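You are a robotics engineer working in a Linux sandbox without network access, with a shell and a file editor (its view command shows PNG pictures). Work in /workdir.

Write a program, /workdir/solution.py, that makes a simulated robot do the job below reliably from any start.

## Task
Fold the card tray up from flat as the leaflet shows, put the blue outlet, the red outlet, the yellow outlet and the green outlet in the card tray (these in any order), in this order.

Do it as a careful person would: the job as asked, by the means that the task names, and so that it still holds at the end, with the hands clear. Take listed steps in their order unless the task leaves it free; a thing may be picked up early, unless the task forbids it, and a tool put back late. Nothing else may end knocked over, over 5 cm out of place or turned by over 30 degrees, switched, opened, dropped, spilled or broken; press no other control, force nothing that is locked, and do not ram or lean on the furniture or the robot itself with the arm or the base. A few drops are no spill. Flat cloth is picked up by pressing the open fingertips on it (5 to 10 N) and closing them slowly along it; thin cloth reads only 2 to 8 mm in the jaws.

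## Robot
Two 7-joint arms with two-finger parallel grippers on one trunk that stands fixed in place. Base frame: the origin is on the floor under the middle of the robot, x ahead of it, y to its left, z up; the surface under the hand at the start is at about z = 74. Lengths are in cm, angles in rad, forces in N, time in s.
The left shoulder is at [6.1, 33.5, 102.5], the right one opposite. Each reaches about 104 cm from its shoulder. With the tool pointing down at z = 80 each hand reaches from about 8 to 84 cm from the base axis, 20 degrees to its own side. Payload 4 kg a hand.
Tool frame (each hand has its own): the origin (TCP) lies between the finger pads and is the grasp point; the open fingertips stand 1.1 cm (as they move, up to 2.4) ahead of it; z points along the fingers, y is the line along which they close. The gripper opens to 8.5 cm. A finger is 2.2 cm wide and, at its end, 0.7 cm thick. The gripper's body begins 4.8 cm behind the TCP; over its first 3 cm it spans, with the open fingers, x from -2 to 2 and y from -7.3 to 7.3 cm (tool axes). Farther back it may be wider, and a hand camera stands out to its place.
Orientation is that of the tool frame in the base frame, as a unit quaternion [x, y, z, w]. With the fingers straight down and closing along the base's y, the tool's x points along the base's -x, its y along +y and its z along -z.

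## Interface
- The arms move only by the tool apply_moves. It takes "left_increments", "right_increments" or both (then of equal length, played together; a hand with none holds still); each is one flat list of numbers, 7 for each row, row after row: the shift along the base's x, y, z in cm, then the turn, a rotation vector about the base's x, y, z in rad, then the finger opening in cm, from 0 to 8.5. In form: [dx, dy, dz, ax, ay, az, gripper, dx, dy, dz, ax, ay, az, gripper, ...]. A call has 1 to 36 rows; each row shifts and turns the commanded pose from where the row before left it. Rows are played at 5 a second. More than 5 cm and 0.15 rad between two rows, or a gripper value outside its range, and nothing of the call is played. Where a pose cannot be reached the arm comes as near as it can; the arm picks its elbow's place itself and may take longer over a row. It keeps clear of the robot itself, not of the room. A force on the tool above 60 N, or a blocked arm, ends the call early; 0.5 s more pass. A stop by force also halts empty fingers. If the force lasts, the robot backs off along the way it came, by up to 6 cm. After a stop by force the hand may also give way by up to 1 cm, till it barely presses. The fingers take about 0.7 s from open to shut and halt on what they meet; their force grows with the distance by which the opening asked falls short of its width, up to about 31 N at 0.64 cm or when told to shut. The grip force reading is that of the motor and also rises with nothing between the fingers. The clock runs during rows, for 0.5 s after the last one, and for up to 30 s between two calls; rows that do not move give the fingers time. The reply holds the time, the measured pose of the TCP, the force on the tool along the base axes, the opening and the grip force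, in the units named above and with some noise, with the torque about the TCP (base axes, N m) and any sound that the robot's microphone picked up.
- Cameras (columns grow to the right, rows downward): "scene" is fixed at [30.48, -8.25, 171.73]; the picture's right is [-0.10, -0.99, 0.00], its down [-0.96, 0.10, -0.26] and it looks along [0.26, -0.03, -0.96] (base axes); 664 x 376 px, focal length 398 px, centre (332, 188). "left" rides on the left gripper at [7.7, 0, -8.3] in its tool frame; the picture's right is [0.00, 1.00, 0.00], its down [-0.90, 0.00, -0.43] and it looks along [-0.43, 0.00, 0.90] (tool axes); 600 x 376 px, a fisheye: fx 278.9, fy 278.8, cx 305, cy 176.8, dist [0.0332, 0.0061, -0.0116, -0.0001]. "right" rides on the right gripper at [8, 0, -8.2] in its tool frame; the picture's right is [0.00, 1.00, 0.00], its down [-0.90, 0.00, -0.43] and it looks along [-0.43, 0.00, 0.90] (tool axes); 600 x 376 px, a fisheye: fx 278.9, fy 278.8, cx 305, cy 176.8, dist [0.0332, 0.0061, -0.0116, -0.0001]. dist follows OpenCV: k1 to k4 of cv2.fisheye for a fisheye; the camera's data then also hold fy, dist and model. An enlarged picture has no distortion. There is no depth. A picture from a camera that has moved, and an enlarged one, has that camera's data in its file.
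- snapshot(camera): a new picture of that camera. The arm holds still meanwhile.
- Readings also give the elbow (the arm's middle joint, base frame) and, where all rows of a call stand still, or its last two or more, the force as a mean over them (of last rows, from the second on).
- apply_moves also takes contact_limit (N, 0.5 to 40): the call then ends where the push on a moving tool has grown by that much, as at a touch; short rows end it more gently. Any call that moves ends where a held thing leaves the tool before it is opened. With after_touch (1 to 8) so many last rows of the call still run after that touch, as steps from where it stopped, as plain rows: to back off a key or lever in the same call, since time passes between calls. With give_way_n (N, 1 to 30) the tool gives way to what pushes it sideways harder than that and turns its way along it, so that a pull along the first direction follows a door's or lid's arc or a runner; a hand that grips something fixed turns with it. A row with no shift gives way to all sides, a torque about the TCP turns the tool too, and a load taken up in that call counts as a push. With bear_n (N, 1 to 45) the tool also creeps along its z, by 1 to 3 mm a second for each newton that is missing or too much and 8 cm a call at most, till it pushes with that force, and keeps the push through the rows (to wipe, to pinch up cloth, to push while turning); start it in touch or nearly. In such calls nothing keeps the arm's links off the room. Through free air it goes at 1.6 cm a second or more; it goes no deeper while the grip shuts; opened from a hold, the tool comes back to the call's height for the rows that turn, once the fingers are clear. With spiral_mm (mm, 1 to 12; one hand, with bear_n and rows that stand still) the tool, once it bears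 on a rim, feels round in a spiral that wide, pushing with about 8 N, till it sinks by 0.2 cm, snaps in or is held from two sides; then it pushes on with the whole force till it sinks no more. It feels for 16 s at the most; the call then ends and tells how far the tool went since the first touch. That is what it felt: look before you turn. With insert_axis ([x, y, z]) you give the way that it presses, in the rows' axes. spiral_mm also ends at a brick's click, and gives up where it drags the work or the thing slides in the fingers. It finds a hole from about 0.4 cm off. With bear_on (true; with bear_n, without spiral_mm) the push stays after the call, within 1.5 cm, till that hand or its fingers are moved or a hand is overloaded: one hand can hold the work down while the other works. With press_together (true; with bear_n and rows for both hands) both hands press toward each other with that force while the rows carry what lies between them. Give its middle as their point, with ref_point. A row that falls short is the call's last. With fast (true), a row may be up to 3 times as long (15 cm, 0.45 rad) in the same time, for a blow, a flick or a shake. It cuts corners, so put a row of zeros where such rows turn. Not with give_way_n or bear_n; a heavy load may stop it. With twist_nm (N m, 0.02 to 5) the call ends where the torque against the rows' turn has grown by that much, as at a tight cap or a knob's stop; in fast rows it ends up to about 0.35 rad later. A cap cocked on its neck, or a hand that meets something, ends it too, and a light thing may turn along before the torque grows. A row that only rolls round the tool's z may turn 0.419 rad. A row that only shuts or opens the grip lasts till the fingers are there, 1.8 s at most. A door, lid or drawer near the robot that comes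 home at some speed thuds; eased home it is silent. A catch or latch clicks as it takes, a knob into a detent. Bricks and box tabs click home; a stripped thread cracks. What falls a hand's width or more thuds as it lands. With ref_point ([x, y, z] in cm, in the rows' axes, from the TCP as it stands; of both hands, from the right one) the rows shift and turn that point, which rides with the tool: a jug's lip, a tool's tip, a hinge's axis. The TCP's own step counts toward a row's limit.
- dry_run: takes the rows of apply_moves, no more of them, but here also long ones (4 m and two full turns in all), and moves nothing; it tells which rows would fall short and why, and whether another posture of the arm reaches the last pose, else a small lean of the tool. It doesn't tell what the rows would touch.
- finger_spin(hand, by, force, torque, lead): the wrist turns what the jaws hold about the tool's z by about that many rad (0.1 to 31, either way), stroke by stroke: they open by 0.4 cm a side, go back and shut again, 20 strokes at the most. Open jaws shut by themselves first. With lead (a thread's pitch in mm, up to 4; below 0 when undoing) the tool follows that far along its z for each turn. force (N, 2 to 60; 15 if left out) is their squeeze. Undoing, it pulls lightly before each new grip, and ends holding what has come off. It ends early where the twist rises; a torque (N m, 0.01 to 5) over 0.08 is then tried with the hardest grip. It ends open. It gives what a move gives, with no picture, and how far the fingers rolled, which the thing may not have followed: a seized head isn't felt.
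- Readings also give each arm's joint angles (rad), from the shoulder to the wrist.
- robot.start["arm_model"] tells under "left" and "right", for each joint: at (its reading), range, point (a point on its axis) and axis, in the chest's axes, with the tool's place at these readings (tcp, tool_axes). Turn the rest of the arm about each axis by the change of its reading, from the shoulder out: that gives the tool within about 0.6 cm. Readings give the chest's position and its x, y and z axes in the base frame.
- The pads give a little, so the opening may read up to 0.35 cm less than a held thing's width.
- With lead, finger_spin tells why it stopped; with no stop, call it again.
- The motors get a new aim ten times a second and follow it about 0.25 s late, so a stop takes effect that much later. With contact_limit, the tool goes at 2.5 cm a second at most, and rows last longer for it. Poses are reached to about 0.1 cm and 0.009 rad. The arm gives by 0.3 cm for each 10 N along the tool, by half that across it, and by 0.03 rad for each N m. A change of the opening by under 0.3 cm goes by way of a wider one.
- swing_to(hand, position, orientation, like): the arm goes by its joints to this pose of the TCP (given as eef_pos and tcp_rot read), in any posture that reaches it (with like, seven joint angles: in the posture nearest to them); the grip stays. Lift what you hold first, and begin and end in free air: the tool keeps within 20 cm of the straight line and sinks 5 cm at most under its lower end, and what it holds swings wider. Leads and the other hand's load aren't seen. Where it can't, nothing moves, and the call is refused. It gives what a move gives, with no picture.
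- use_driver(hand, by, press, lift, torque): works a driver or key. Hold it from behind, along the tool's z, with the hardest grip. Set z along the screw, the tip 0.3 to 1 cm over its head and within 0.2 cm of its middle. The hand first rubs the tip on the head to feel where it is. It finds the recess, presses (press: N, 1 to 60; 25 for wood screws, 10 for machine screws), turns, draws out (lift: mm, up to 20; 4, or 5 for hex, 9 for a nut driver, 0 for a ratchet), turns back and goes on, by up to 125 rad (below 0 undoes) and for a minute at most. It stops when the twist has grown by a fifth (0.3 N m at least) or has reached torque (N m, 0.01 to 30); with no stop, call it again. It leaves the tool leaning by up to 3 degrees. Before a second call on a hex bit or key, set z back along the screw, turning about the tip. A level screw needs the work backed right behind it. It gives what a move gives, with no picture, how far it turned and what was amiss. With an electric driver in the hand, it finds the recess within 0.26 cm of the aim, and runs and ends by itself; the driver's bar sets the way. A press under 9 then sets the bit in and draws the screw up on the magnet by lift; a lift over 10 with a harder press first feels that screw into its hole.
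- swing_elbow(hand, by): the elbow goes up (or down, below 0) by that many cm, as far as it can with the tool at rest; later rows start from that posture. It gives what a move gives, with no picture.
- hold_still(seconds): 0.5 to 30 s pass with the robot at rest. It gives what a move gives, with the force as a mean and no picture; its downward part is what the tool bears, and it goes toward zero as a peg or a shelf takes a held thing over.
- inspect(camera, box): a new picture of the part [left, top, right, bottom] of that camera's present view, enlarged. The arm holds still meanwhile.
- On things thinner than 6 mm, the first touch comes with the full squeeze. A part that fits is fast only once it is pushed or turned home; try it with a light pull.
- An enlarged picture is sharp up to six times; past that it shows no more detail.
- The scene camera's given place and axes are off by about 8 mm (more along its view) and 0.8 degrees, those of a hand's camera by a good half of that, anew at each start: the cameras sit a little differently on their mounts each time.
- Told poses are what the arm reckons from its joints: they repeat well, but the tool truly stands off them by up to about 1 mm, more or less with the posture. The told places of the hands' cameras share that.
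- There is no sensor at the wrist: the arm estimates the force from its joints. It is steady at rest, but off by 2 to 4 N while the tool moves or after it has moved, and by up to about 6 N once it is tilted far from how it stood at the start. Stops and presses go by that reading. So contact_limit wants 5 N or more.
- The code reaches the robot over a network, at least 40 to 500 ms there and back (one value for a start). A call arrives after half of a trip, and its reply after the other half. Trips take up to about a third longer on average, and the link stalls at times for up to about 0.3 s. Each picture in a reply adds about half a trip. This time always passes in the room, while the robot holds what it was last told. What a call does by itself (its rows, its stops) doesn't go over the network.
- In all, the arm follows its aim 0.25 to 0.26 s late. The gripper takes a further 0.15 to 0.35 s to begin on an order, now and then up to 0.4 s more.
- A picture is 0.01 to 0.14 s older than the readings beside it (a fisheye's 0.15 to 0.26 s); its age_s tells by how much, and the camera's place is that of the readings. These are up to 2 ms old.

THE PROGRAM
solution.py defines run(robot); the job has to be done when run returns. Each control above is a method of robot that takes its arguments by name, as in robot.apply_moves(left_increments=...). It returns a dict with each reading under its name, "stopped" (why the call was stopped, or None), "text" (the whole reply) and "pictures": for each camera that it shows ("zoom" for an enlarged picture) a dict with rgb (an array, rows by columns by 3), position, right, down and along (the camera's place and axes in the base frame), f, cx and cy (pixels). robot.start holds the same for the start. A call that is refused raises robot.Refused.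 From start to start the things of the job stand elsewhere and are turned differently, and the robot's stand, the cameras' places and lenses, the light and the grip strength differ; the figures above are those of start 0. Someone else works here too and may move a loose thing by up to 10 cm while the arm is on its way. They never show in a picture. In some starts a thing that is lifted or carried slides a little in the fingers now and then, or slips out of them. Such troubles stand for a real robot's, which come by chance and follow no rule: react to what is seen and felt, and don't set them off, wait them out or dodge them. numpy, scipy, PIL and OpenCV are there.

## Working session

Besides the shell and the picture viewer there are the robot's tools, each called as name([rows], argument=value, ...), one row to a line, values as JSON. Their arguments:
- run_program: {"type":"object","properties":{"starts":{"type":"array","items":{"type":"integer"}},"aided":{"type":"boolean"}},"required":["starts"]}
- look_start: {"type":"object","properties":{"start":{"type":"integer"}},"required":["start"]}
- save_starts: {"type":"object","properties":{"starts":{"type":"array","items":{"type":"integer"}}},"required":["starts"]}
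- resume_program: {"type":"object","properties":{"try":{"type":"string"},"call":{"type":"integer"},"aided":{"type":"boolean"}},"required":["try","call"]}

Start 0 reads:
clock: 0.0
left_eef_pos: [52.86, 12.66, 102.18]
left_tcp_rot: [-0.001, 1.0, 0.0, 0.0]
left_ft_force: [0.0, 0.0, 0.0]
left_wrist_torque: [0.0, 0.0, 0.0]
left_opening: 8.52
left_gripper_force: 0.0
left_joint angles: [0.094, 0.565, -0.562, 1.251, 0.293, 1.403, 2.508]
left_elbow: [28.2, 31.5, 138.2]
right_eef_pos: [53.92, -35.06, 99.55]
right_tcp_rot: [0.0, 1.0, 0.0, 0.0]
right_ft_force: [0.0, 0.0, 0.0]
right_wrist_torque: [0.0, 0.0, 0.0]
right_opening: 8.52
right_gripper_force: 0.1
right_joint angles: [0.525, 0.562, 0.951, 1.47, -0.463, 1.346, -2.688]
right_elbow: [26.19, -22.21, 137.8]
chest position: [-0.01, 0.01, 102.48]
chest axes: [[1.0, 0.0004, 0.0], [-0.0004, 1.0, 0.0], [0.0, 0.0, 1.0]]
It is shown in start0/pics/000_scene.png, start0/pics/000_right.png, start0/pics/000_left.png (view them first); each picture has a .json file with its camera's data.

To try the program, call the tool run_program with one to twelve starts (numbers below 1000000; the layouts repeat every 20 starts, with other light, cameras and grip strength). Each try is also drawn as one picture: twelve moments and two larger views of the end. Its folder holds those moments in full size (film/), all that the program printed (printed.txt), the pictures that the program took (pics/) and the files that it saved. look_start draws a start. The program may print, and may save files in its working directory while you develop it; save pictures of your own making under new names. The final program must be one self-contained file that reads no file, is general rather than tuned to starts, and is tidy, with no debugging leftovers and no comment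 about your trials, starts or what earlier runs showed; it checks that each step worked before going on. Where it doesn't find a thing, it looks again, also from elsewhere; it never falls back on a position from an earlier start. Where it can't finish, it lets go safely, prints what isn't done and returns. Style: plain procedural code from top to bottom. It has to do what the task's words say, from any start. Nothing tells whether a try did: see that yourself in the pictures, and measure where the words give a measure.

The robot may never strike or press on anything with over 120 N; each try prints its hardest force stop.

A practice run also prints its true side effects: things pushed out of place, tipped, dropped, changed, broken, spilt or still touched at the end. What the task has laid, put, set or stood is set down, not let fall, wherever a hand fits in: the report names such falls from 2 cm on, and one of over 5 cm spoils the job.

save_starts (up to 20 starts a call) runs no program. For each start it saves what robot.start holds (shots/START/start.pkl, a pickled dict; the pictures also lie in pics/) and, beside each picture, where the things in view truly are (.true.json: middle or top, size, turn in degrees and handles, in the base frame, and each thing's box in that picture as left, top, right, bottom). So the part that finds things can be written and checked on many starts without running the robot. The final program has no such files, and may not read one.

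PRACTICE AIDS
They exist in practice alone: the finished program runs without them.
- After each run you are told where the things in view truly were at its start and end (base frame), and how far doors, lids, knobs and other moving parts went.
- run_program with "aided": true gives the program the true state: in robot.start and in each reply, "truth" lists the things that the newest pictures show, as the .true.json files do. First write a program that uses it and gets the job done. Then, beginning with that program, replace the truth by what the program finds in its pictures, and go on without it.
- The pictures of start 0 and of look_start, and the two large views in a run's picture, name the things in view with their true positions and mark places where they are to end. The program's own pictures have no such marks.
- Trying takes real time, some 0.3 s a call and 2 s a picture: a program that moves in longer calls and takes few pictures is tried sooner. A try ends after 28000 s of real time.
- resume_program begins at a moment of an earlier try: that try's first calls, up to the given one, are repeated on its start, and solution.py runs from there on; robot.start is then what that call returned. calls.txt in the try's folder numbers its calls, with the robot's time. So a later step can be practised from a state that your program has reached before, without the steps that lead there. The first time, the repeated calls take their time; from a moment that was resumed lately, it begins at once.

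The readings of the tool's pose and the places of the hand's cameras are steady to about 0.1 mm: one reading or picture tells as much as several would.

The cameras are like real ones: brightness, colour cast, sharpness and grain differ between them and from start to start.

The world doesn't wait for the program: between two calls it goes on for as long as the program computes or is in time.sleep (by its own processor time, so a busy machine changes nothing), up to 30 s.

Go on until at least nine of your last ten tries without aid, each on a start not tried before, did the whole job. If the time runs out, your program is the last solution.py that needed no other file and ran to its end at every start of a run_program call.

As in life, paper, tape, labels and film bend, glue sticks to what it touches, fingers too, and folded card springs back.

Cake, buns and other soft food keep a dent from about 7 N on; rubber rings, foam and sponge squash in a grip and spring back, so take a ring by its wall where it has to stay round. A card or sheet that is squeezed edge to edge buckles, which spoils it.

```bash
cd /workdir; ls -laR . | head -50; cat start0/pics/*.json; nproc; python3 -V
```

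```text
.:
total 16
drwxr-xr-x  4 agent agent 4096 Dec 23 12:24 .
drwxr-xr-x 22 root  root  4096 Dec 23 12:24 ..
drwxr-xr-x  2 agent agent 4096 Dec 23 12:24 pics
drwxr-xr-x  3 agent agent 4096 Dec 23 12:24 start0

./pics:
total 8
drwxr-xr-x 2 agent agent 4096 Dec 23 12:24 .
drwxr-xr-x 4 agent agent 4096 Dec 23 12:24 ..

./start0:
total 12
drwxr-xr-x 3 agent agent 4096 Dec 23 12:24 .
drwxr-xr-x 4 agent agent 4096 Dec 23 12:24 ..
drwxr-xr-x 2 agent agent 4096 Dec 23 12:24 pics

./start0/pics:
total 972
drwxr-xr-x 2 agent agent   4096 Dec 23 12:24 .
drwxr-xr-x 3 agent agent   4096 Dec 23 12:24 ..
-rw-r--r-- 1 agent agent    270 Jan  1  1970 000_left.json
-rw-r--r-- 1 agent agent 281765 Jan  1  1970 000_left.png
-rw-r--r-- 1 agent agent    271 Jan  1  1970 000_right.json
-rw-r--r-- 1 agent agent 320062 Jan  1  1970 000_right.png
-rw-r--r-- 1 agent agent    195 Jan  1  1970 000_scene.json
-rw-r--r-- 1 agent agent 368443 Jan  1  1970 000_scene.png
{"position": [45.12, 12.57, 110.47], "right": [-0.0015, 1.0, -0.0004], "down": [0.9029, 0.0015, 0.4298], "along": [0.4298, 0.0003, -0.903], "f": 278.9, "cx": 305.0, "cy": 176.8, "fy": 278.8, "dist": [0.0332, 0.0061, -0.0116, -0.0001], "model": "fisheye", "age_s": 0.179}{"position": [45.94, -35.1, 107.71], "right": [0.0007, 1.0, 0.0002], "down": [0.9031, -0.0007, 0.4295], "along": [0.4295, -0.0002, -0.9031], "f": 278.9, "cx": 305.0, "cy": 176.8, "fy": 278.8, "dist": [0.0332, 0.0061, -0.0116, -0.0001], "model": "fisheye", "age_s": 0.186}{"position": [30.48, -8.25, 171.73], "right": [-0.102, -0.9948, 0.0], "down": [-0.9593, 0.0983, -0.2646], "along": [0.2632, -0.027, -0.9644], "f": 398.1, "cx": 332.0, "cy": 188.0, "age_s": 0.118}2
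Python 3.13.15
```

View /workdir/start0/pics/000_scene.png

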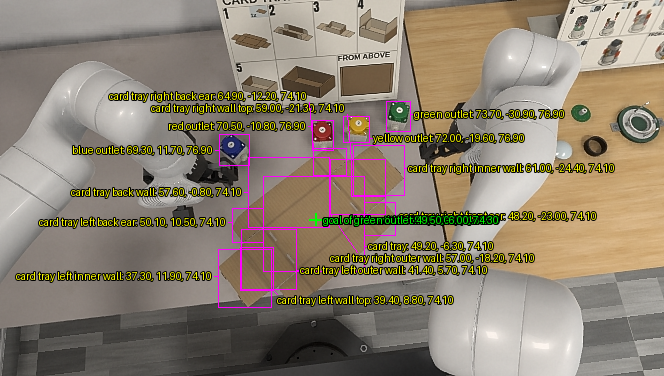

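View /workdir/start0/pics/000_right.png

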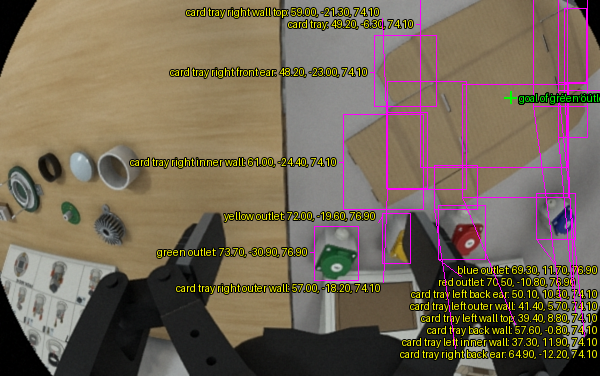

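View /workdir/start0/pics/000_left.png

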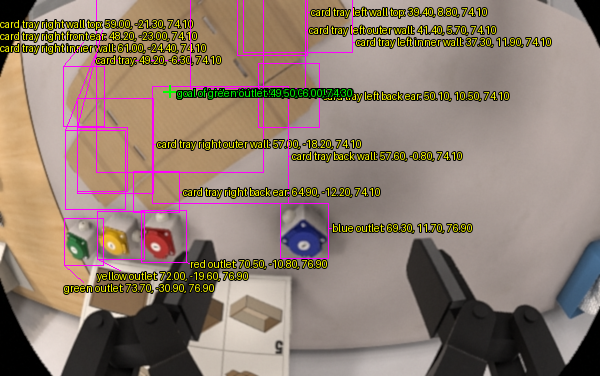

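save_starts(starts=[0,1,2,3,4,5,6,7,8,9,10,11,12,13,14,15,16,17,18,19])

```text
shots/0: start.pkl, pics/000_scene.true.json, pics/000_right.true.json, pics/000_left.true.json
shots/1: start.pkl, pics/000_scene.true.json, pics/000_right.true.json, pics/000_left.true.json
shots/2: start.pkl, pics/000_scene.true.json, pics/000_right.true.json, pics/000_left.true.json
shots/3: start.pkl, pics/000_scene.true.json, pics/000_right.true.json, pics/000_left.true.json
shots/4: start.pkl, pics/000_scene.true.json, pics/000_right.true.json, pics/000_left.true.json
shots/5: start.pkl, pics/000_scene.true.json, pics/000_right.true.json, pics/000_left.true.json
shots/6: start.pkl, pics/000_scene.true.json, pics/000_right.true.json, pics/000_left.true.json
shots/7: start.pkl, pics/000_scene.true.json, pics/000_right.true.json, pics/000_left.true.json
shots/8: start.pkl, pics/000_scene.true.json, pics/000_right.true.json, pics/000_left.true.json
shots/9: start.pkl, pics/000_scene.true.json, pics/000_right.true.json, pics/000_left.true.json
shots/10: start.pkl, pics/000_scene.true.json, pics/000_right.true.json, pics/000_left.true.json
shots/11: start.pkl, pics/000_scene.true.json, pics/000_right.true.json, pics/000_left.true.json
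shots/12: start.pkl, pics/000_scene.true.json, pics/000_right.true.json, pics/000_left.true.json
shots/13: start.pkl, pics/000_scene.true.json, pics/000_right.true.json, pics/000_left.true.json
shots/14: start.pkl, pics/000_scene.true.json, pics/000_right.true.json, pics/000_left.true.json
shots/15: start.pkl, pics/000_scene.true.json, pics/000_right.true.json, pics/000_left.true.json
shots/16: start.pkl, pics/000_scene.true.json, pics/000_right.true.json, pics/000_left.true.json
shots/17: start.pkl, pics/000_scene.true.json, pics/000_right.true.json, pics/000_left.true.json
shots/18: start.pkl, pics/000_scene.true.json, pics/000_right.true.json, pics/000_left.true.json
shots/19: start.pkl, pics/000_scene.true.json, pics/000_right.true.json, pics/000_left.true.json
```

```bash
cd /workdir; ls -R shots/0; cat shots/0/pics/000_scene.true.json; python3 -c "
import pickle
d=pickle.load(open('shots/0/start.pkl','rb'))
for k,v in d.items():
    if k=='pictures':
        for c,p in v.items(): print(c,{a:(b if a!='rgb' else b.shape) for a,b in p.items()})
    else: print(k,v)
"
```

```text
shots/0:
pics
start.pkl

shots/0/pics:
000_left.json
000_left.png
000_left.true.json
000_right.json
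000_right.png
000_right.true.json
000_scene.json
000_scene.png
000_scene.true.json
{"time_s": 0.0, "things": [{"name": "card tray", "centre": [49.2, -6.3, 74.1], "size": [21.6, 13.3, 0.3], "yaw": -57.0, "tilt": 0, "foot_top_z": [74.0, 74.3], "box": [263, 176, 364, 271]}, {"name": "blue outlet", "centre": [69.3, 11.7, 76.9], "size": [5.0, 6.2, 5.8], "yaw": -44.0, "tilt": 0, "foot_top_z": [74.0, 79.8], "box": [219, 134, 249, 165]}, {"name": "card tray inside", "top": [49.5, -6.0, 74.3], "size": [17.2, 10.6], "yaw": -57.0}, {"name": "red outlet", "centre": [70.5, -10.8, 76.9], "size": [5.0, 6.2, 5.8], "yaw": -93.0, "tilt": 0, "foot_top_z": [74.0, 79.8], "box": [312, 120, 333, 150]}, {"name": "yellow outlet", "centre": [72.0, -19.6, 76.9], "size": [5.0, 6.2, 5.8], "yaw": 168.0, "tilt": 0, "foot_top_z": [74.0, 79.8], "box": [343, 116, 369, 142]}, {"name": "green outlet", "centre": [73.7, -30.9, 76.9], "size": [5.0, 6.2, 5.8], "yaw": -110.0, "tilt": 0, "foot_top_z": [74.0, 79.8], "box": [386, 101, 410, 131]}, {"name": "card tray left back ear", "centre": [50.1, 10.5, 74.1], "handles": [[48.5, 12.3, 74.1]], "moves": "turns", "axis": [0.84, 0.55, 0.0], "pivot": [51.9, 8.1, 74.1], "now": 0.0, "shut_open": [90.0, 0.0], "box": [232, 208, 263, 242]}, {"name": "card tray right inner wall", "centre": [61.0, -24.4, 74.1], "handles": [[62.4, -26.6, 74.1]], "moves": "turns", "axis": [-0.84, -0.55, 0.0], "pivot": [59.2, -21.6, 74.1], "now": 0.0, "shut_open": [90.0, 0.0], "box": [353, 145, 404, 195]}, {"name": "card tray right front ear", "centre": [48.2, -23.0, 74.1], "handles": [[49.9, -24.8, 74.1]], "moves": "turns", "axis": [-0.84, -0.55, 0.0], "pivot": [46.4, -20.6, 74.1], "now": 0.0, "shut_open": [90.0, 0.0], "box": [364, 202, 395, 235]}, {"name": "card tray right wall top", "centre":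 [59.0, -21.3, 74.1], "moves": "turns", "axis": [-0.84, -0.55, 0.0], "pivot": [58.8, -21.0, 74.1], "now": 0.0, "shut_open": [90.0, 0.0], "box": [351, 159, 385, 196]}, {"name": "card tray right outer wall", "centre": [57.0, -18.2, 74.1], "moves": "turns", "axis": [-0.84, -0.55, 0.0], "pivot": [55.1, -15.3, 74.1], "now": 0.0, "shut_open": [90.0, 0.0], "box": [330, 159, 385, 214]}, {"name": "card tray left outer wall", "centre": [41.4, 5.7, 74.1], "moves": "turns", "axis": [0.84, 0.55, 0.0], "pivot": [43.3, 2.8, 74.1], "now": 0.0, "shut_open": [90.0, 0.0], "box": [241, 229, 296, 289]}, {"name": "card tray left wall top", "centre": [39.4, 8.8, 74.1], "moves": "turns", "axis": [0.84, 0.55, 0.0], "pivot": [39.6, 8.5, 74.1], "now": 0.0, "shut_open": [90.0, 0.0], "box": [240, 247, 273, 290]}, {"name": "card tray back wall", "centre": [57.6, -0.8, 74.1], "moves": "turns", "axis": [0.55, -0.84, 0.0], "pivot": [54.8, -2.6, 74.1], "now": 0.0, "shut_open": [90.0, 0.0], "box": [248, 157, 329, 227]}, {"name": "card tray left inner wall", "centre": [37.3, 11.9, 74.1], "handles": [[35.9, 14.0, 74.1]], "moves": "turns", "axis": [0.84, 0.55, 0.0], "pivot": [39.2, 9.1, 74.1], "now": 0.0, "shut_open": [90.0, 0.0], "box": [218, 249, 271, 307]}, {"name": "card tray right back ear", "centre": [64.9, -12.2, 74.1], "handles": [[65.9, -14.4, 74.1]], "moves": "turns", "axis": [-0.84, -0.55, 0.0], "pivot": [63.4, -9.5, 74.1], "now": 0.0, "shut_open": [90.0, 0.0], "box": [313, 148, 346, 175]}]}stopped None
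text clock: 0.0
left_eef_pos: [52.86, 12.66, 102.18]
left_tcp_rot: [-0.001, 1.0, 0.0, 0.0]
left_ft_force: [0.0, 0.0, 0.0]
left_wrist_torque: [0.0, 0.0, 0.0]
left_opening: 8.52
left_gripper_force: 0.0
left_joint angles: [0.094, 0.565, -0.562, 1.251, 0.293, 1.403, 2.508]
left_elbow: [28.2, 31.5, 138.2]
right_eef_pos: [53.92, -35.06, 99.55]
right_tcp_rot: [0.0, 1.0, 0.0, 0.0]
right_ft_force: [0.0, 0.0, 0.0]
right_wrist_torque: [0.0, 0.0, 0.0]
right_opening: 8.52
right_gripper_force: 0.1
right_joint angles: [0.525, 0.562, 0.951, 1.47, -0.463, 1.346, -2.688]
right_elbow: [26.19, -22.21, 137.8]
chest position: [-0.01, 0.01, 102.48]
chest axes: [[1.0, 0.0004, 0.0], [-0.0004, 1.0, 0.0], [0.0, 0.0, 1.0]]
clock 0.0
left_eef_pos [52.86, 12.66, 102.18]
left_tcp_rot [-0.001, 1.0, 0.0, 0.0]
left_ft_force [0.0, 0.0, 0.0]
left_wrist_torque [0.0, 0.0, 0.0]
left_opening 8.52
left_gripper_force 0.0
left_joint angles [0.094, 0.565, -0.562, 1.251, 0.293, 1.403, 2.508]
left_elbow [28.2, 31.5, 138.2]
right_eef_pos [53.92, -35.06, 99.55]
right_tcp_rot [0.0, 1.0, 0.0, 0.0]
right_ft_force [0.0, 0.0, 0.0]
right_wrist_torque [0.0, 0.0, 0.0]
right_opening 8.52
right_gripper_force 0.1
right_joint angles [0.525, 0.562, 0.951, 1.47, -0.463, 1.346, -2.688]
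right_elbow [26.19, -22.21, 137.8]
chest position [-0.01, 0.01, 102.48]
chest axes [[1.0, 0.0004, 0.0], [-0.0004, 1.0, 0.0], [0.0, 0.0, 1.0]]
scene {'position': array([ 30.48,  -8.25, 171.73]), 'right': array([-0.102 , -0.9948,  0.    ]), 'down': array([-0.9593,  0.0983, -0.2646]), 'along': array([ 0.2632, -0.027 , -0.9644]), 'f': 398.1, 'cx': 332.0, 'cy': 188.0, 'age_s': 0.118, 'rgb': (376, 664, 3)}
right {'position': array([ 45.94, -35.1 , 107.71]), 'right': array([7.e-04, 1.e+00, 2.e-04]), 'down': array([ 9.031e-01, -7.000e-04,  4.295e-01]), 'along': array([ 4.295e-01, -2.000e-04, -9.031e-01]), 'f': 278.9, 'cx': 305.0, 'cy': 176.8, 'fy': 278.8, 'dist': array([ 0.0332,  0.0061, -0.0116, -0.0001]), 'model': 'fisheye', 'age_s': 0.186, 'rgb': (376, 600, 3)}
left {'position': array([ 45.12,  12.57, 110.47]), 'right': array([-1.5e-03,  1.0e+00, -4.0e-04]), 'down': array([0.9029, 0.0015, 0.4298]), 'along': array([ 4.298e-01,  3.000e-04, -9.030e-01]), 'f': 278.9, 'cx': 305.0, 'cy': 176.8, 'fy': 278.8, 'dist': array([ 0.0332,  0.0061, -0.0116, -0.0001]), 'model': 'fisheye', 'age_s': 0.179, 'rgb': (376, 600, 3)}
arm_model {'left': {'at': [0.09512, 0.56601, -0.56147, 1.25192, 0.29391, 1.40359, 2.50734], 'range': [[-3.05433, 3.05433], [-2.19911, 2.19911], [-3.05433, 3.05433], [0.03491, 2.53073], [-3.05433, 3.05433], [-2.04204, 2.04204], [-3.05433, 3.05433]], 'point': [[6.0, 33.0, -12.84], [6.05, 33.54, 0.0], [17.34, 33.1, 17.76], [28.23, 31.52, 35.7], [44.46, 18.84, 32.41], [52.87, 12.64, 30.65], [52.86, 12.63, 13.91]], 'axis': [[0.0, 0.0, -1.0], [0.095, 0.9955, 0.0], [0.5338, -0.0509, 0.8441], [0.5278, 0.7999, -0.2855], [0.7947, -0.5838, -0.1663], [0.592, 0.8059, 0.0001], [0.0001, 0.0, -1.0]], 'slides': [False, False, False, False, False, False, False], 'tcp': [52.86, 12.63, -0.3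], 'tool_axes': [[-1.0, -0.0007, -0.0001], [-0.0007, 1.0, 0.0], [0.0001, 0.0, -1.0]]}, 'right': {'at': [0.52534, 0.56235, 0.95033, 1.47044, -0.46164, 1.346, -2.68798], 'range': [[-3.05433, 3.05433], [-2.19911, 2.19911], [-3.05433, 3.05433], [0.03491, 2.53073], [-3.05433, 3.05433], [-2.04204, 2.04204], [-3.05433, 3.05433]], 'point': [[6.0, -33.0, -12.84], [6.27, -33.47, 0.0], [16.29, -28.39, 17.8], [26.19, -22.22, 35.32], [44.64, -30.61, 30.38], [53.92, -35.13, 28.01], [53.92, -35.1, 11.27]], 'axis': [[0.0, 0.0, 1.0], [-0.5015, 0.8652, 0.0], [-0.4613, -0.2674, -0.846], [0.3039, 0.8482, -0.4338], [-0.8756, 0.4281, 0.2237], [0.4394, 0.8983, 0.0004], [0.0006, -0.0007, 1.0]], 'slides': [False, False, False, False, False, False, False], 'tcp': [53.91, -35.09, -2.94], 'tool_axes': [[-1.0, 0.0012, 0.0006], [0.0013, 1.0, 0.0007], [-0.0006, 0.0007, -1.0]]}}
```

```bash
cd /workdir; mkdir -p w; cat > w/mont.py <<'E'
import pickle,numpy as np,cv2
for g in range(0,20,6):
    ims=[]
    for s in range(g,min(g+6,20)):
        d=pickle.load(open(f'shots/{s}/start.pkl','rb'))
        im=d['pictures']['scene']['rgb'][:,:,::-1].copy()
        cv2.putText(im,str(s),(5,25),0,0.8,(0,0,255),2)
        ims.append(im)
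    while len(ims)<6: ims.append(np.zeros_like(ims[0]))
    cv2.imwrite(f'w/m{g}.png',np.vstack([np.hstack(ims[i:i+2]) for i in (0,2,4)]))
E
python3 w/mont.py
```

```text
(no output)
```

View /workdir/w/m0.png

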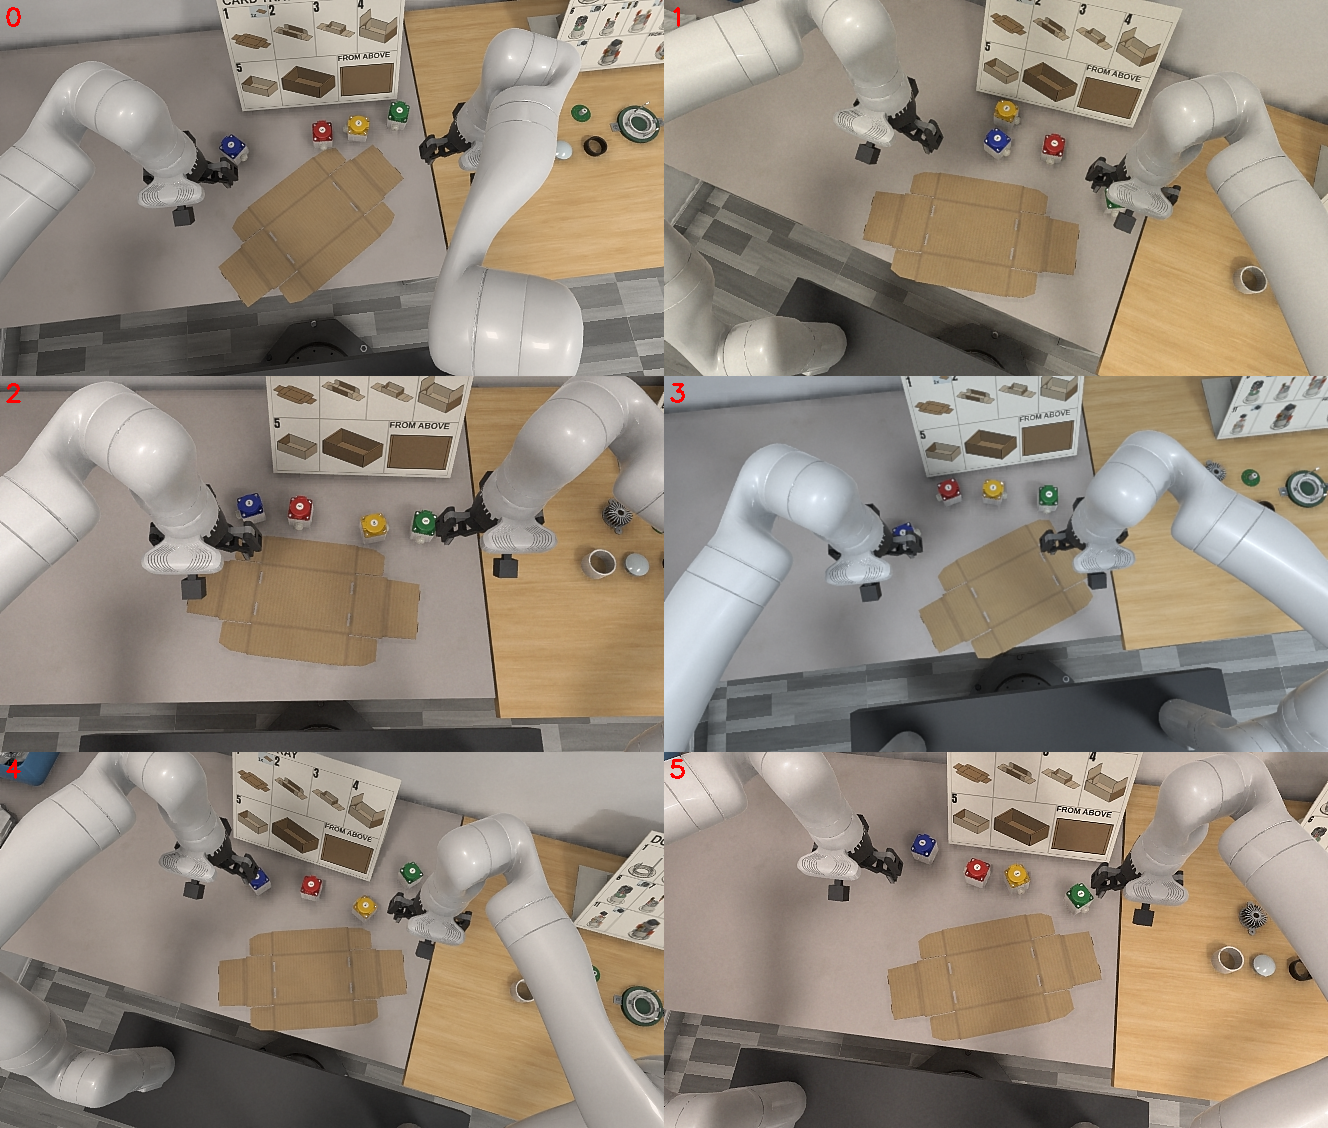

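View /workdir/w/m6.png

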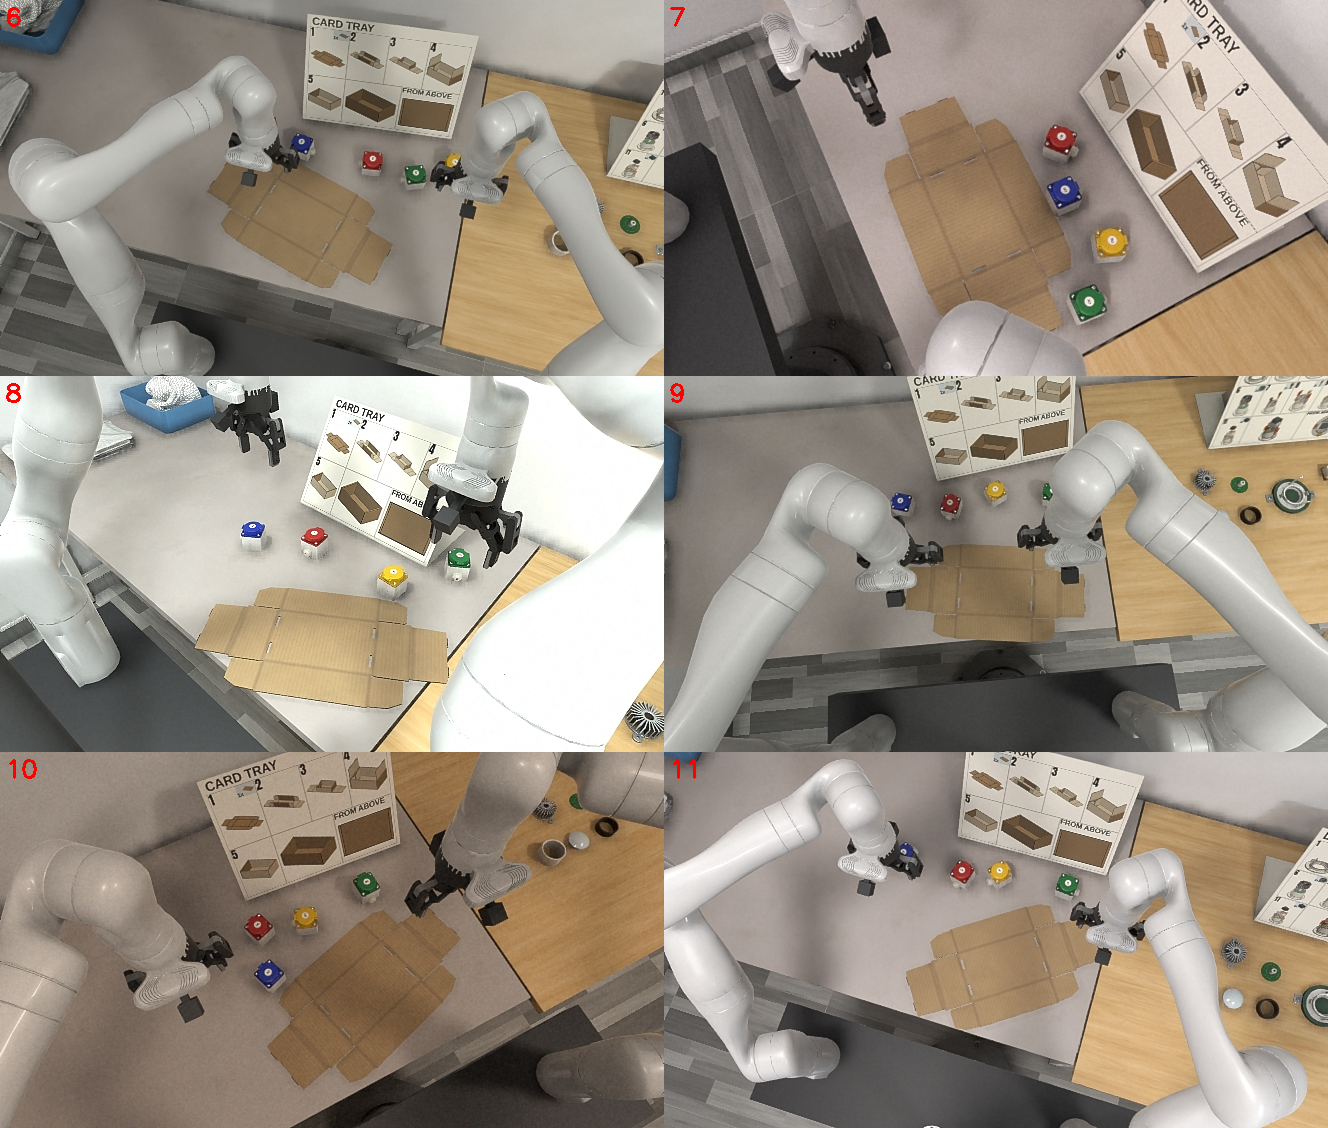

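View /workdir/w/m12.png

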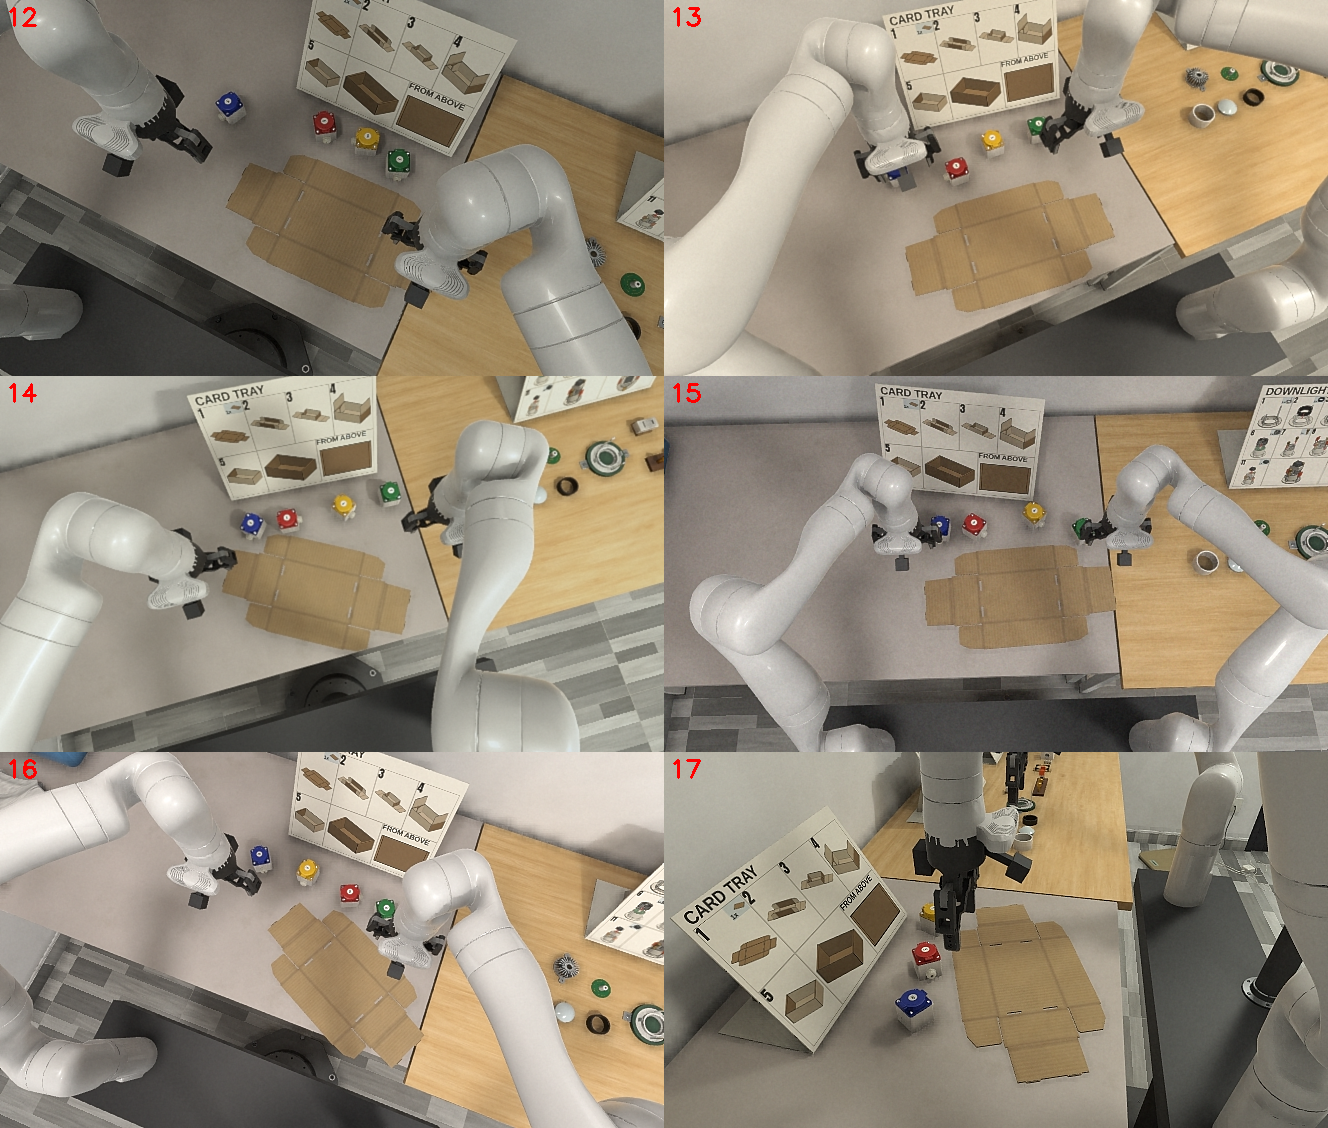

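```bash
cd /workdir; cat > w/truth.py <<'E'
import json,numpy as np,pickle
for s in range(20):
    T={}
    for c in ('scene','left','right'):
        for t in json.load(open(f'shots/{s}/pics/000_{c}.true.json'))['things']: T[t['name']]=t
    t=T['card tray']; c=np.array(t['centre'][:2]); a=np.radians(t['yaw']); R=np.array([[np.cos(a),np.sin(a)],[-np.sin(a),np.cos(a)]])
    d=pickle.load(open(f'shots/{s}/start.pkl','rb'))
    print(s,t['centre'],t['size'],t['yaw'],T['card tray inside'],d['chest position'],d['left_eef_pos'],d['right_eef_pos'])
    print('    ',[(n[:3],T[n]['centre'][:2],np.round(R@(np.array(T[n]['centre'][:2])-c),1).tolist(),T[n]['yaw']) for n in T if 'outlet' in n], [n for n in T if 'outlet' not in n and 'tray' not in n])
    if s<3:
      for n,t in T.items():
        if 'pivot' in t: print('       ',n,np.round(R@(np.array(t['centre'][:2])-c),1),np.round(R@(np.array(t['pivot'][:2])-c),1),t['pivot'][2],[np.round(R@(np.array(h[:2])-c),1) for h in t.get('handles',[])])
E
python3 w/truth.py
```

```text
0 [49.2, -6.3, 74.1] [21.6, 13.3, 0.3] -57.0 {'name': 'card tray inside', 'top': [49.5, -6.0, 74.3], 'size': [17.2, 10.6], 'yaw': -57.0} [-0.01, 0.01, 102.48] [52.86, 12.66, 102.18] [53.92, -35.06, 99.55]
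     [('blu', [69.3, 11.7], [-4.1, 26.7], -44.0), ('red', [70.5, -10.8], [15.4, 15.4], -93.0), ('yel', [72.0, -19.6], [23.6, 11.9], 168.0), ('gre', [73.7, -30.9], [34.0, 7.1], -110.0)] []
        card tray left back ear [-13.6   9.9] [-10.6  10.1] 74.1 [array([-16. ,   9.5])]
        card tray right inner wall [21.6  0. ] [18.3  0.1] 74.1 [array([24.2,  0. ])]
        card tray right front ear [13.5 -9.9] [ 10.5 -10.1] 74.1 [array([15.9, -9.5])]
        card tray right wall top [17.9  0. ] [17.6  0. ] 74.1 []
        card tray right outer wall [14.2  0.1] [10.8  0. ] 74.1 []
        card tray left outer wall [-14.3  -0. ] [-10.8   0. ] 74.1 []
        card tray left wall top [-18.   0.] [-17.6   0. ] 74.1 []
        card tray back wall [-0. 10.] [-0.1  6.7] 74.1 []
        card tray left inner wall [-21.7  -0.1] [-18.4   0. ] 74.1 [array([-24.3,  -0.1])]
        card tray right back ear [13.5 10. ] [10.4 10.2] 74.1 [array([15.9,  9.6])]
1 [41.4, 13.9, 74.1] [21.6, 13.3, 0.3] -77.0 {'name': 'card tray inside', 'top': [41.7, 14.0, 74.3], 'size': [17.2, 10.6], 'yaw': -77.0} [0.01, -0.01, 102.5] [46.81, 27.57, 103.68] [52.99, -11.71, 100.03]
     [('blu', [63.6, 16.2], [2.8, 22.1], -17.0), ('red', [67.3, 3.5], [16.0, 22.9], -79.0), ('yel', [72.2, 17.2], [3.7, 30.8], -1.0), ('gre', [60.6, -14.8], [32.3, 12.3], -63.0)] []
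        card tray right inner wall [21.6  0.1] [18.3  0.1] 74.1 [array([24.2,  0.2])]
        card tray right wall top [18.   0.1] [17.6  0.1] 74.1 []
        card tray left back ear [-13.6   9.8] [-10.6  10. ] 74.1 [array([-16.1,   9.4])]
        card tray right outer wall [14.2  0.1] [10.8  0.1] 74.1 []
        card tray right back ear [13.4  9.9] [10.3 10.1] 74.1 [array([15.9,  9.6])]
        card tray left outer wall [-14.3  -0.1] [-10.9  -0.1] 74.1 []
        card tray left wall top [-18.   -0.2] [-17.7  -0.1] 74.1 []
        card tray back wall [-0.1 10.1] [-0.1  6.6] 74.1 []
        card tray left inner wall [-21.7  -0.2] [-18.4  -0.2] 74.1 [array([-24.3,  -0.1])]
        card tray right front ear [13.5 -9.9] [ 10.5 -10.1] 74.1 [array([16. , -9.4])]
2 [43.9, 1.6, 74.1] [21.6, 13.3, 0.3] -97.0 {'name': 'card tray inside', 'top': [44.3, 1.6, 74.3], 'size': [17.2, 10.6], 'yaw': -97.0} [0.01, 0.01, 102.48] [44.1, 13.19, 106.12] [46.98, -27.38, 103.53]
     [('blu', [64.0, 14.1], [-14.9, 18.4], -163.0), ('red', [62.6, 2.5], [-3.2, 18.5], -98.0), ('yel', [59.3, -14.4], [14.0, 17.2], 11.0), ('gre', [58.9, -24.9], [24.5, 18.1], -103.0)] []
        card tray right inner wall [21.6 -0.2] [18.3 -0.2] 74.1 [array([24.2, -0.3])]
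        card tray right wall top [18.  -0.2] [17.6 -0.2] 74.1 []
        card tray left outer wall [-14.3   0.1] [-10.9   0.1] 74.1 []
        card tray left wall top [-18.    0.1] [-17.6   0.2] 74.1 []
        card tray right back ear [13.5  9.8] [10.6 10.1] 74.1 [array([16. ,  9.4])]
        card tray left front ear [-13.6  -9.8] [-10.7 -10.1] 74.1 [array([-16.1,  -9.4])]
        card tray right outer wall [14.2 -0.2] [10.8 -0.1] 74.1 []
        card tray left inner wall [-21.7   0.2] [-18.4   0.2] 74.1 [array([-24.3,   0.1])]
        card tray left back ear [-13.4  10. ] [-10.4  10.2] 74.1 [array([-15.9,   9.6])]
        card tray front wall [ -0.2 -10.1] [-0.1 -6.7] 74.1 []
3 [42.7, 2.4, 74.1] [21.6, 13.3, 0.3] -69.0 {'name': 'card tray inside', 'top': [43.1, 2.6, 74.3], 'size': [17.2, 10.6], 'yaw': -69.0} [0.0, 0.01, 102.47] [47.03, 27.17, 104.86] [45.23, -8.13, 102.6]
     [('blu', [58.9, 28.6], [-18.7, 24.5], 17.0), ('red', [69.3, 17.4], [-4.5, 30.2], -165.0), ('yel', [68.0, 4.7], [6.9, 24.4], -17.0), ('gre', [64.1, -8.8], [18.1, 16.0], -97.0)] []
4 [38.5, 1.5, 74.1] [21.6, 13.3, 0.3] -70.0 {'name': 'card tray inside', 'top': [38.9, 1.7, 74.3], 'size': [17.2, 10.6], 'yaw': -70.0} [-0.0, 0.02, 102.48] [49.79, 21.8, 105.61] [51.12, -18.58, 103.74]
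     [('blu', [60.3, 24.1], [-13.8, 28.2], 143.0), ('red', [62.6, 8.7], [1.5, 25.1], 91.0), ('yel', [60.7, -6.5], [15.1, 18.1], 153.0), ('gre', [74.0, -16.3], [28.9, 27.3], 139.0)] []
5 [40.4, -8.9, 74.1] [21.6, 13.3, 0.3] -72.0 {'name': 'card tray inside', 'top': [40.7, -8.8, 74.3], 'size': [17.2, 10.6], 'yaw': -72.0} [-0.0, -0.01, 102.46] [51.84, 16.55, 98.95] [53.84, -32.17, 98.69]
     [('blu', [70.5, 12.7], [-11.2, 35.3], 75.0), ('red', [65.1, -1.0], [0.1, 25.9], 166.0), ('yel', [64.0, -11.7], [10.0, 21.6], -60.0), ('gre', [60.8, -27.5], [24.0, 13.7], -49.0)] []
6 [45.7, 18.7, 74.1] [21.6, 13.3, 0.3] -106.0 {'name': 'card tray inside', 'top': [46.0, 18.6, 74.3], 'size': [17.2, 10.6], 'yaw': -106.0} [-0.01, -0.0, 102.48] [48.31, 24.82, 100.5] [51.58, -17.1, 102.73]
     [('blu', [64.6, 22.2], [-8.6, 17.2], -6.0), ('red', [64.4, 3.9], [9.1, 22.1], -172.0), ('yel', [68.4, -17.6], [28.6, 31.8], -116.0), ('gre', [63.2, -7.9], [20.7, 24.2], -159.0)] []
7 [58.7, 8.0, 74.1] [21.6, 13.3, 0.3] -93.0 {'name': 'card tray inside', 'top': [59.1, 8.0, 74.3], 'size': [17.2, 10.6], 'yaw': -93.0} [-0.0, -0.03, 102.47] [49.63, 22.1, 102.22] [50.15, -21.04, 98.72]
     [('blu', [75.1, 2.7], [4.4, 16.7], 87.0), ('red', [79.5, 11.8], [-4.9, 20.6], 38.0), ('yel', [77.6, -9.3], [16.3, 19.8], 68.0), ('gre', [68.8, -16.4], [23.8, 11.4], 85.0)] []
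8 [39.1, 3.3, 74.1] [21.6, 13.3, 0.3] 122.0 {'name': 'card tray inside', 'top': [38.8, 3.1, 74.3], 'size': [17.2, 10.6], 'yaw': 122.0} [0.02, 0.01, 102.49] [52.59, 33.03, 100.25] [52.1, -15.43, 100.95]
     [('blu', [50.5, 37.6], [23.0, -27.8], -147.0), ('red', [58.2, 23.6], [7.1, -27.0], -83.0), ('yel', [60.8, 1.2], [-13.3, -17.3], 87.0), ('gre', [74.1, -7.3], [-27.5, -24.1], -58.0)] []
9 [40.1, -0.7, 74.1] [21.6, 13.3, 0.3] -98.0 {'name': 'card tray inside', 'top': [40.5, -0.8, 74.3], 'size': [17.2, 10.6], 'yaw': -98.0} [0.0, -0.01, 102.48] [43.19, 15.74, 106.0] [44.15, -12.87, 107.58]
     [('blu', [67.7, 24.2], [-28.5, 23.9], 162.0), ('red', [65.1, 10.0], [-14.1, 23.3], -111.0), ('yel', [68.8, -3.8], [-0.9, 28.9], 26.0), ('gre', [66.4, -20.0], [15.5, 28.7], -12.0)] []
10 [40.4, -5.9, 74.1] [21.6, 13.3, 0.3] -74.0 {'name': 'card tray inside', 'top': [40.8, -5.8, 74.3], 'size': [17.2, 10.6], 'yaw': -74.0} [-0.01, 0.01, 102.48] [49.25, 23.02, 104.81] [42.22, -18.33, 107.07]
     [('blu', [53.4, 12.8], [-14.4, 17.7], 110.0), ('red', [64.8, 10.4], [-8.9, 27.9], 110.0), ('yel', [61.5, 0.1], [0.0, 21.9], 161.0), ('gre', [62.0, -17.2], [16.8, 17.6], -88.0)] []
11 [41.6, -3.9, 74.1] [21.6, 13.3, 0.3] -56.0 {'name': 'card tray inside', 'top': [41.9, -3.7, 74.3], 'size': [17.2, 10.6], 'yaw': -56.0} [0.01, -0.0, 102.48] [49.0, 23.55, 104.88] [49.51, -22.38, 104.18]
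     [('blu', [62.4, 29.6], [-16.1, 36.0], 56.0), ('red', [60.9, 13.8], [-3.9, 25.9], -105.0), ('yel', [63.9, 4.6], [5.4, 23.2], -131.0), ('gre', [66.2, -14.4], [22.5, 14.5], -5.0)] []
12 [48.4, -11.9, 74.1] [21.6, 13.3, 0.3] -88.0 {'name': 'card tray inside', 'top': [48.8, -11.8, 74.3], 'size': [17.2, 10.6], 'yaw': -88.0} [0.01, 0.0, 102.49] [43.75, 14.35, 105.11] [46.03, -28.81, 102.1]
     [('blu', [63.0, 23.7], [-35.1, 15.8], -113.0), ('red', [68.5, 0.3], [-11.5, 20.5], -55.0), ('yel', [69.7, -9.4], [-1.8, 21.4], -162.0), ('gre', [67.2, -19.1], [7.9, 18.5], -67.0)] []
13 [37.9, -0.8, 74.1] [21.6, 13.3, 0.3] -96.0 {'name': 'card tray inside', 'top': [38.3, -0.8, 74.3], 'size': [17.2, 10.6], 'yaw': -96.0} [-0.01, 0.01, 102.48] [51.95, 15.91, 100.64] [43.4, -15.24, 104.94]
     [('blu', [65.1, 19.7], [-23.2, 24.9], -180.0), ('red', [59.6, 5.5], [-8.5, 20.9], 179.0), ('yel', [64.3, -6.5], [2.9, 26.9], 89.0), ('gre', [63.0, -20.0], [16.5, 27.0], -9.0)] []
14 [45.9, -6.1, 74.1] [21.6, 13.3, 0.3] -118.0 {'name': 'card tray inside', 'top': [46.2, -6.3, 74.3], 'size': [17.2, 10.6], 'yaw': -118.0} [0.0, 0.01, 102.49] [52.79, 12.76, 102.27] [51.0, -34.24, 98.58]
     [('blu', [66.9, 6.1], [-20.6, 12.8], -128.0), ('red', [66.2, -4.5], [-10.9, 17.2], -4.0), ('yel', [65.4, -19.7], [2.9, 23.6], -53.0), ('gre', [66.6, -32.6], [13.7, 30.7], 88.0)] []
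15 [43.3, -3.5, 74.1] [21.6, 13.3, 0.3] -87.0 {'name': 'card tray inside', 'top': [43.7, -3.4, 74.3], 'size': [17.2, 10.6], 'yaw': -87.0} [0.01, 0.0, 102.47] [49.76, 21.88, 97.95] [49.26, -23.0, 98.59]
     [('blu', [61.4, 17.6], [-20.1, 19.2], -97.0), ('red', [61.9, 7.7], [-10.2, 19.2], -34.0), ('yel', [64.8, -8.6], [6.2, 21.2], -47.0), ('gre', [59.5, -21.5], [18.8, 15.2], -66.0)] []
16 [42.7, -9.7, 74.1] [21.6, 13.3, 0.3] -117.0 {'name': 'card tray inside', 'top': [43.1, -9.9, 74.3], 'size': [17.2, 10.6], 'yaw': -117.0} [-0.0, 0.02, 102.47] [50.65, 19.79, 99.45] [51.3, -18.12, 99.0]
     [('blu', [66.6, 24.1], [-41.0, 6.0], -57.0), ('red', [65.8, -3.7], [-15.8, 17.9], 23.0), ('yel', [67.3, 10.4], [-29.1, 12.8], -95.0), ('gre', [65.2, -13.7], [-6.7, 21.9], 118.0)] []
17 [42.8, 3.5, 74.1] [21.6, 13.3, 0.3] -69.0 {'name': 'card tray inside', 'top': [43.2, 3.6, 74.3], 'size': [17.2, 10.6], 'yaw': -69.0} [0.02, -0.01, 102.48] [50.02, 21.13, 99.39] [48.8, -23.86, 102.16]
     [('blu', [60.0, 18.5], [-7.8, 21.4], -35.0), ('red', [61.9, 6.3], [4.2, 18.8], -148.0), ('yel', [64.3, -8.3], [18.7, 15.8], -113.0), ('gre', [64.4, -19.6], [29.3, 11.9], 107.0)] []
18 [43.1, 20.0, 74.1] [21.6, 13.3, 0.3] -95.0 {'name': 'card tray inside', 'top': [43.5, 20.0, 74.3], 'size': [17.2, 10.6], 'yaw': -95.0} [0.01, 0.01, 102.48] [46.14, 39.56, 105.07] [37.54, -1.11, 100.98]
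     [('blu', [61.5, 11.5], [6.9, 19.1], -46.0), ('red', [62.4, 23.1], [-4.8, 19.0], 80.0), ('yel', [60.2, 32.9], [-14.3, 15.9], -5.0), ('gre', [63.8, -11.6], [29.7, 23.4], 26.0)] []
19 [36.8, 7.4, 74.1] [21.6, 13.3, 0.3] -66.0 {'name': 'card tray inside', 'top': [37.2, 7.5, 74.3], 'size': [17.2, 10.6], 'yaw': -66.0} [-0.01, -0.0, 102.49] [44.07, 31.81, 104.69] [44.26, -12.45, 107.43]
     [('blu', [62.3, 17.2], [1.4, 27.3], 44.0), ('red', [64.7, 31.6], [-10.8, 35.3], -84.0), ('yel', [65.3, -2.1], [20.3, 22.2], 97.0), ('gre', [68.2, -11.2], [29.8, 21.1], 4.0)] []
```

```bash
cd /workdir; cat > solution.py <<'E'
import numpy as np
def run(robot):
    print([m for m in dir(robot) if not m.startswith('_')])
    for b in ([295,5,490,150],[305,25,395,90],[385,30,480,100],[300,70,400,135],[380,85,470,145],[200,160,400,300]):
        r=robot.inspect(camera='scene',box=b)
        print(r['text'], {k:v for k,v in r['pictures']['zoom'].items() if k!='rgb'}, r['pictures']['zoom']['rgb'].shape)
    for t in robot.start.get('truth',[]): print(t)
E
```

```text
(no output)
```

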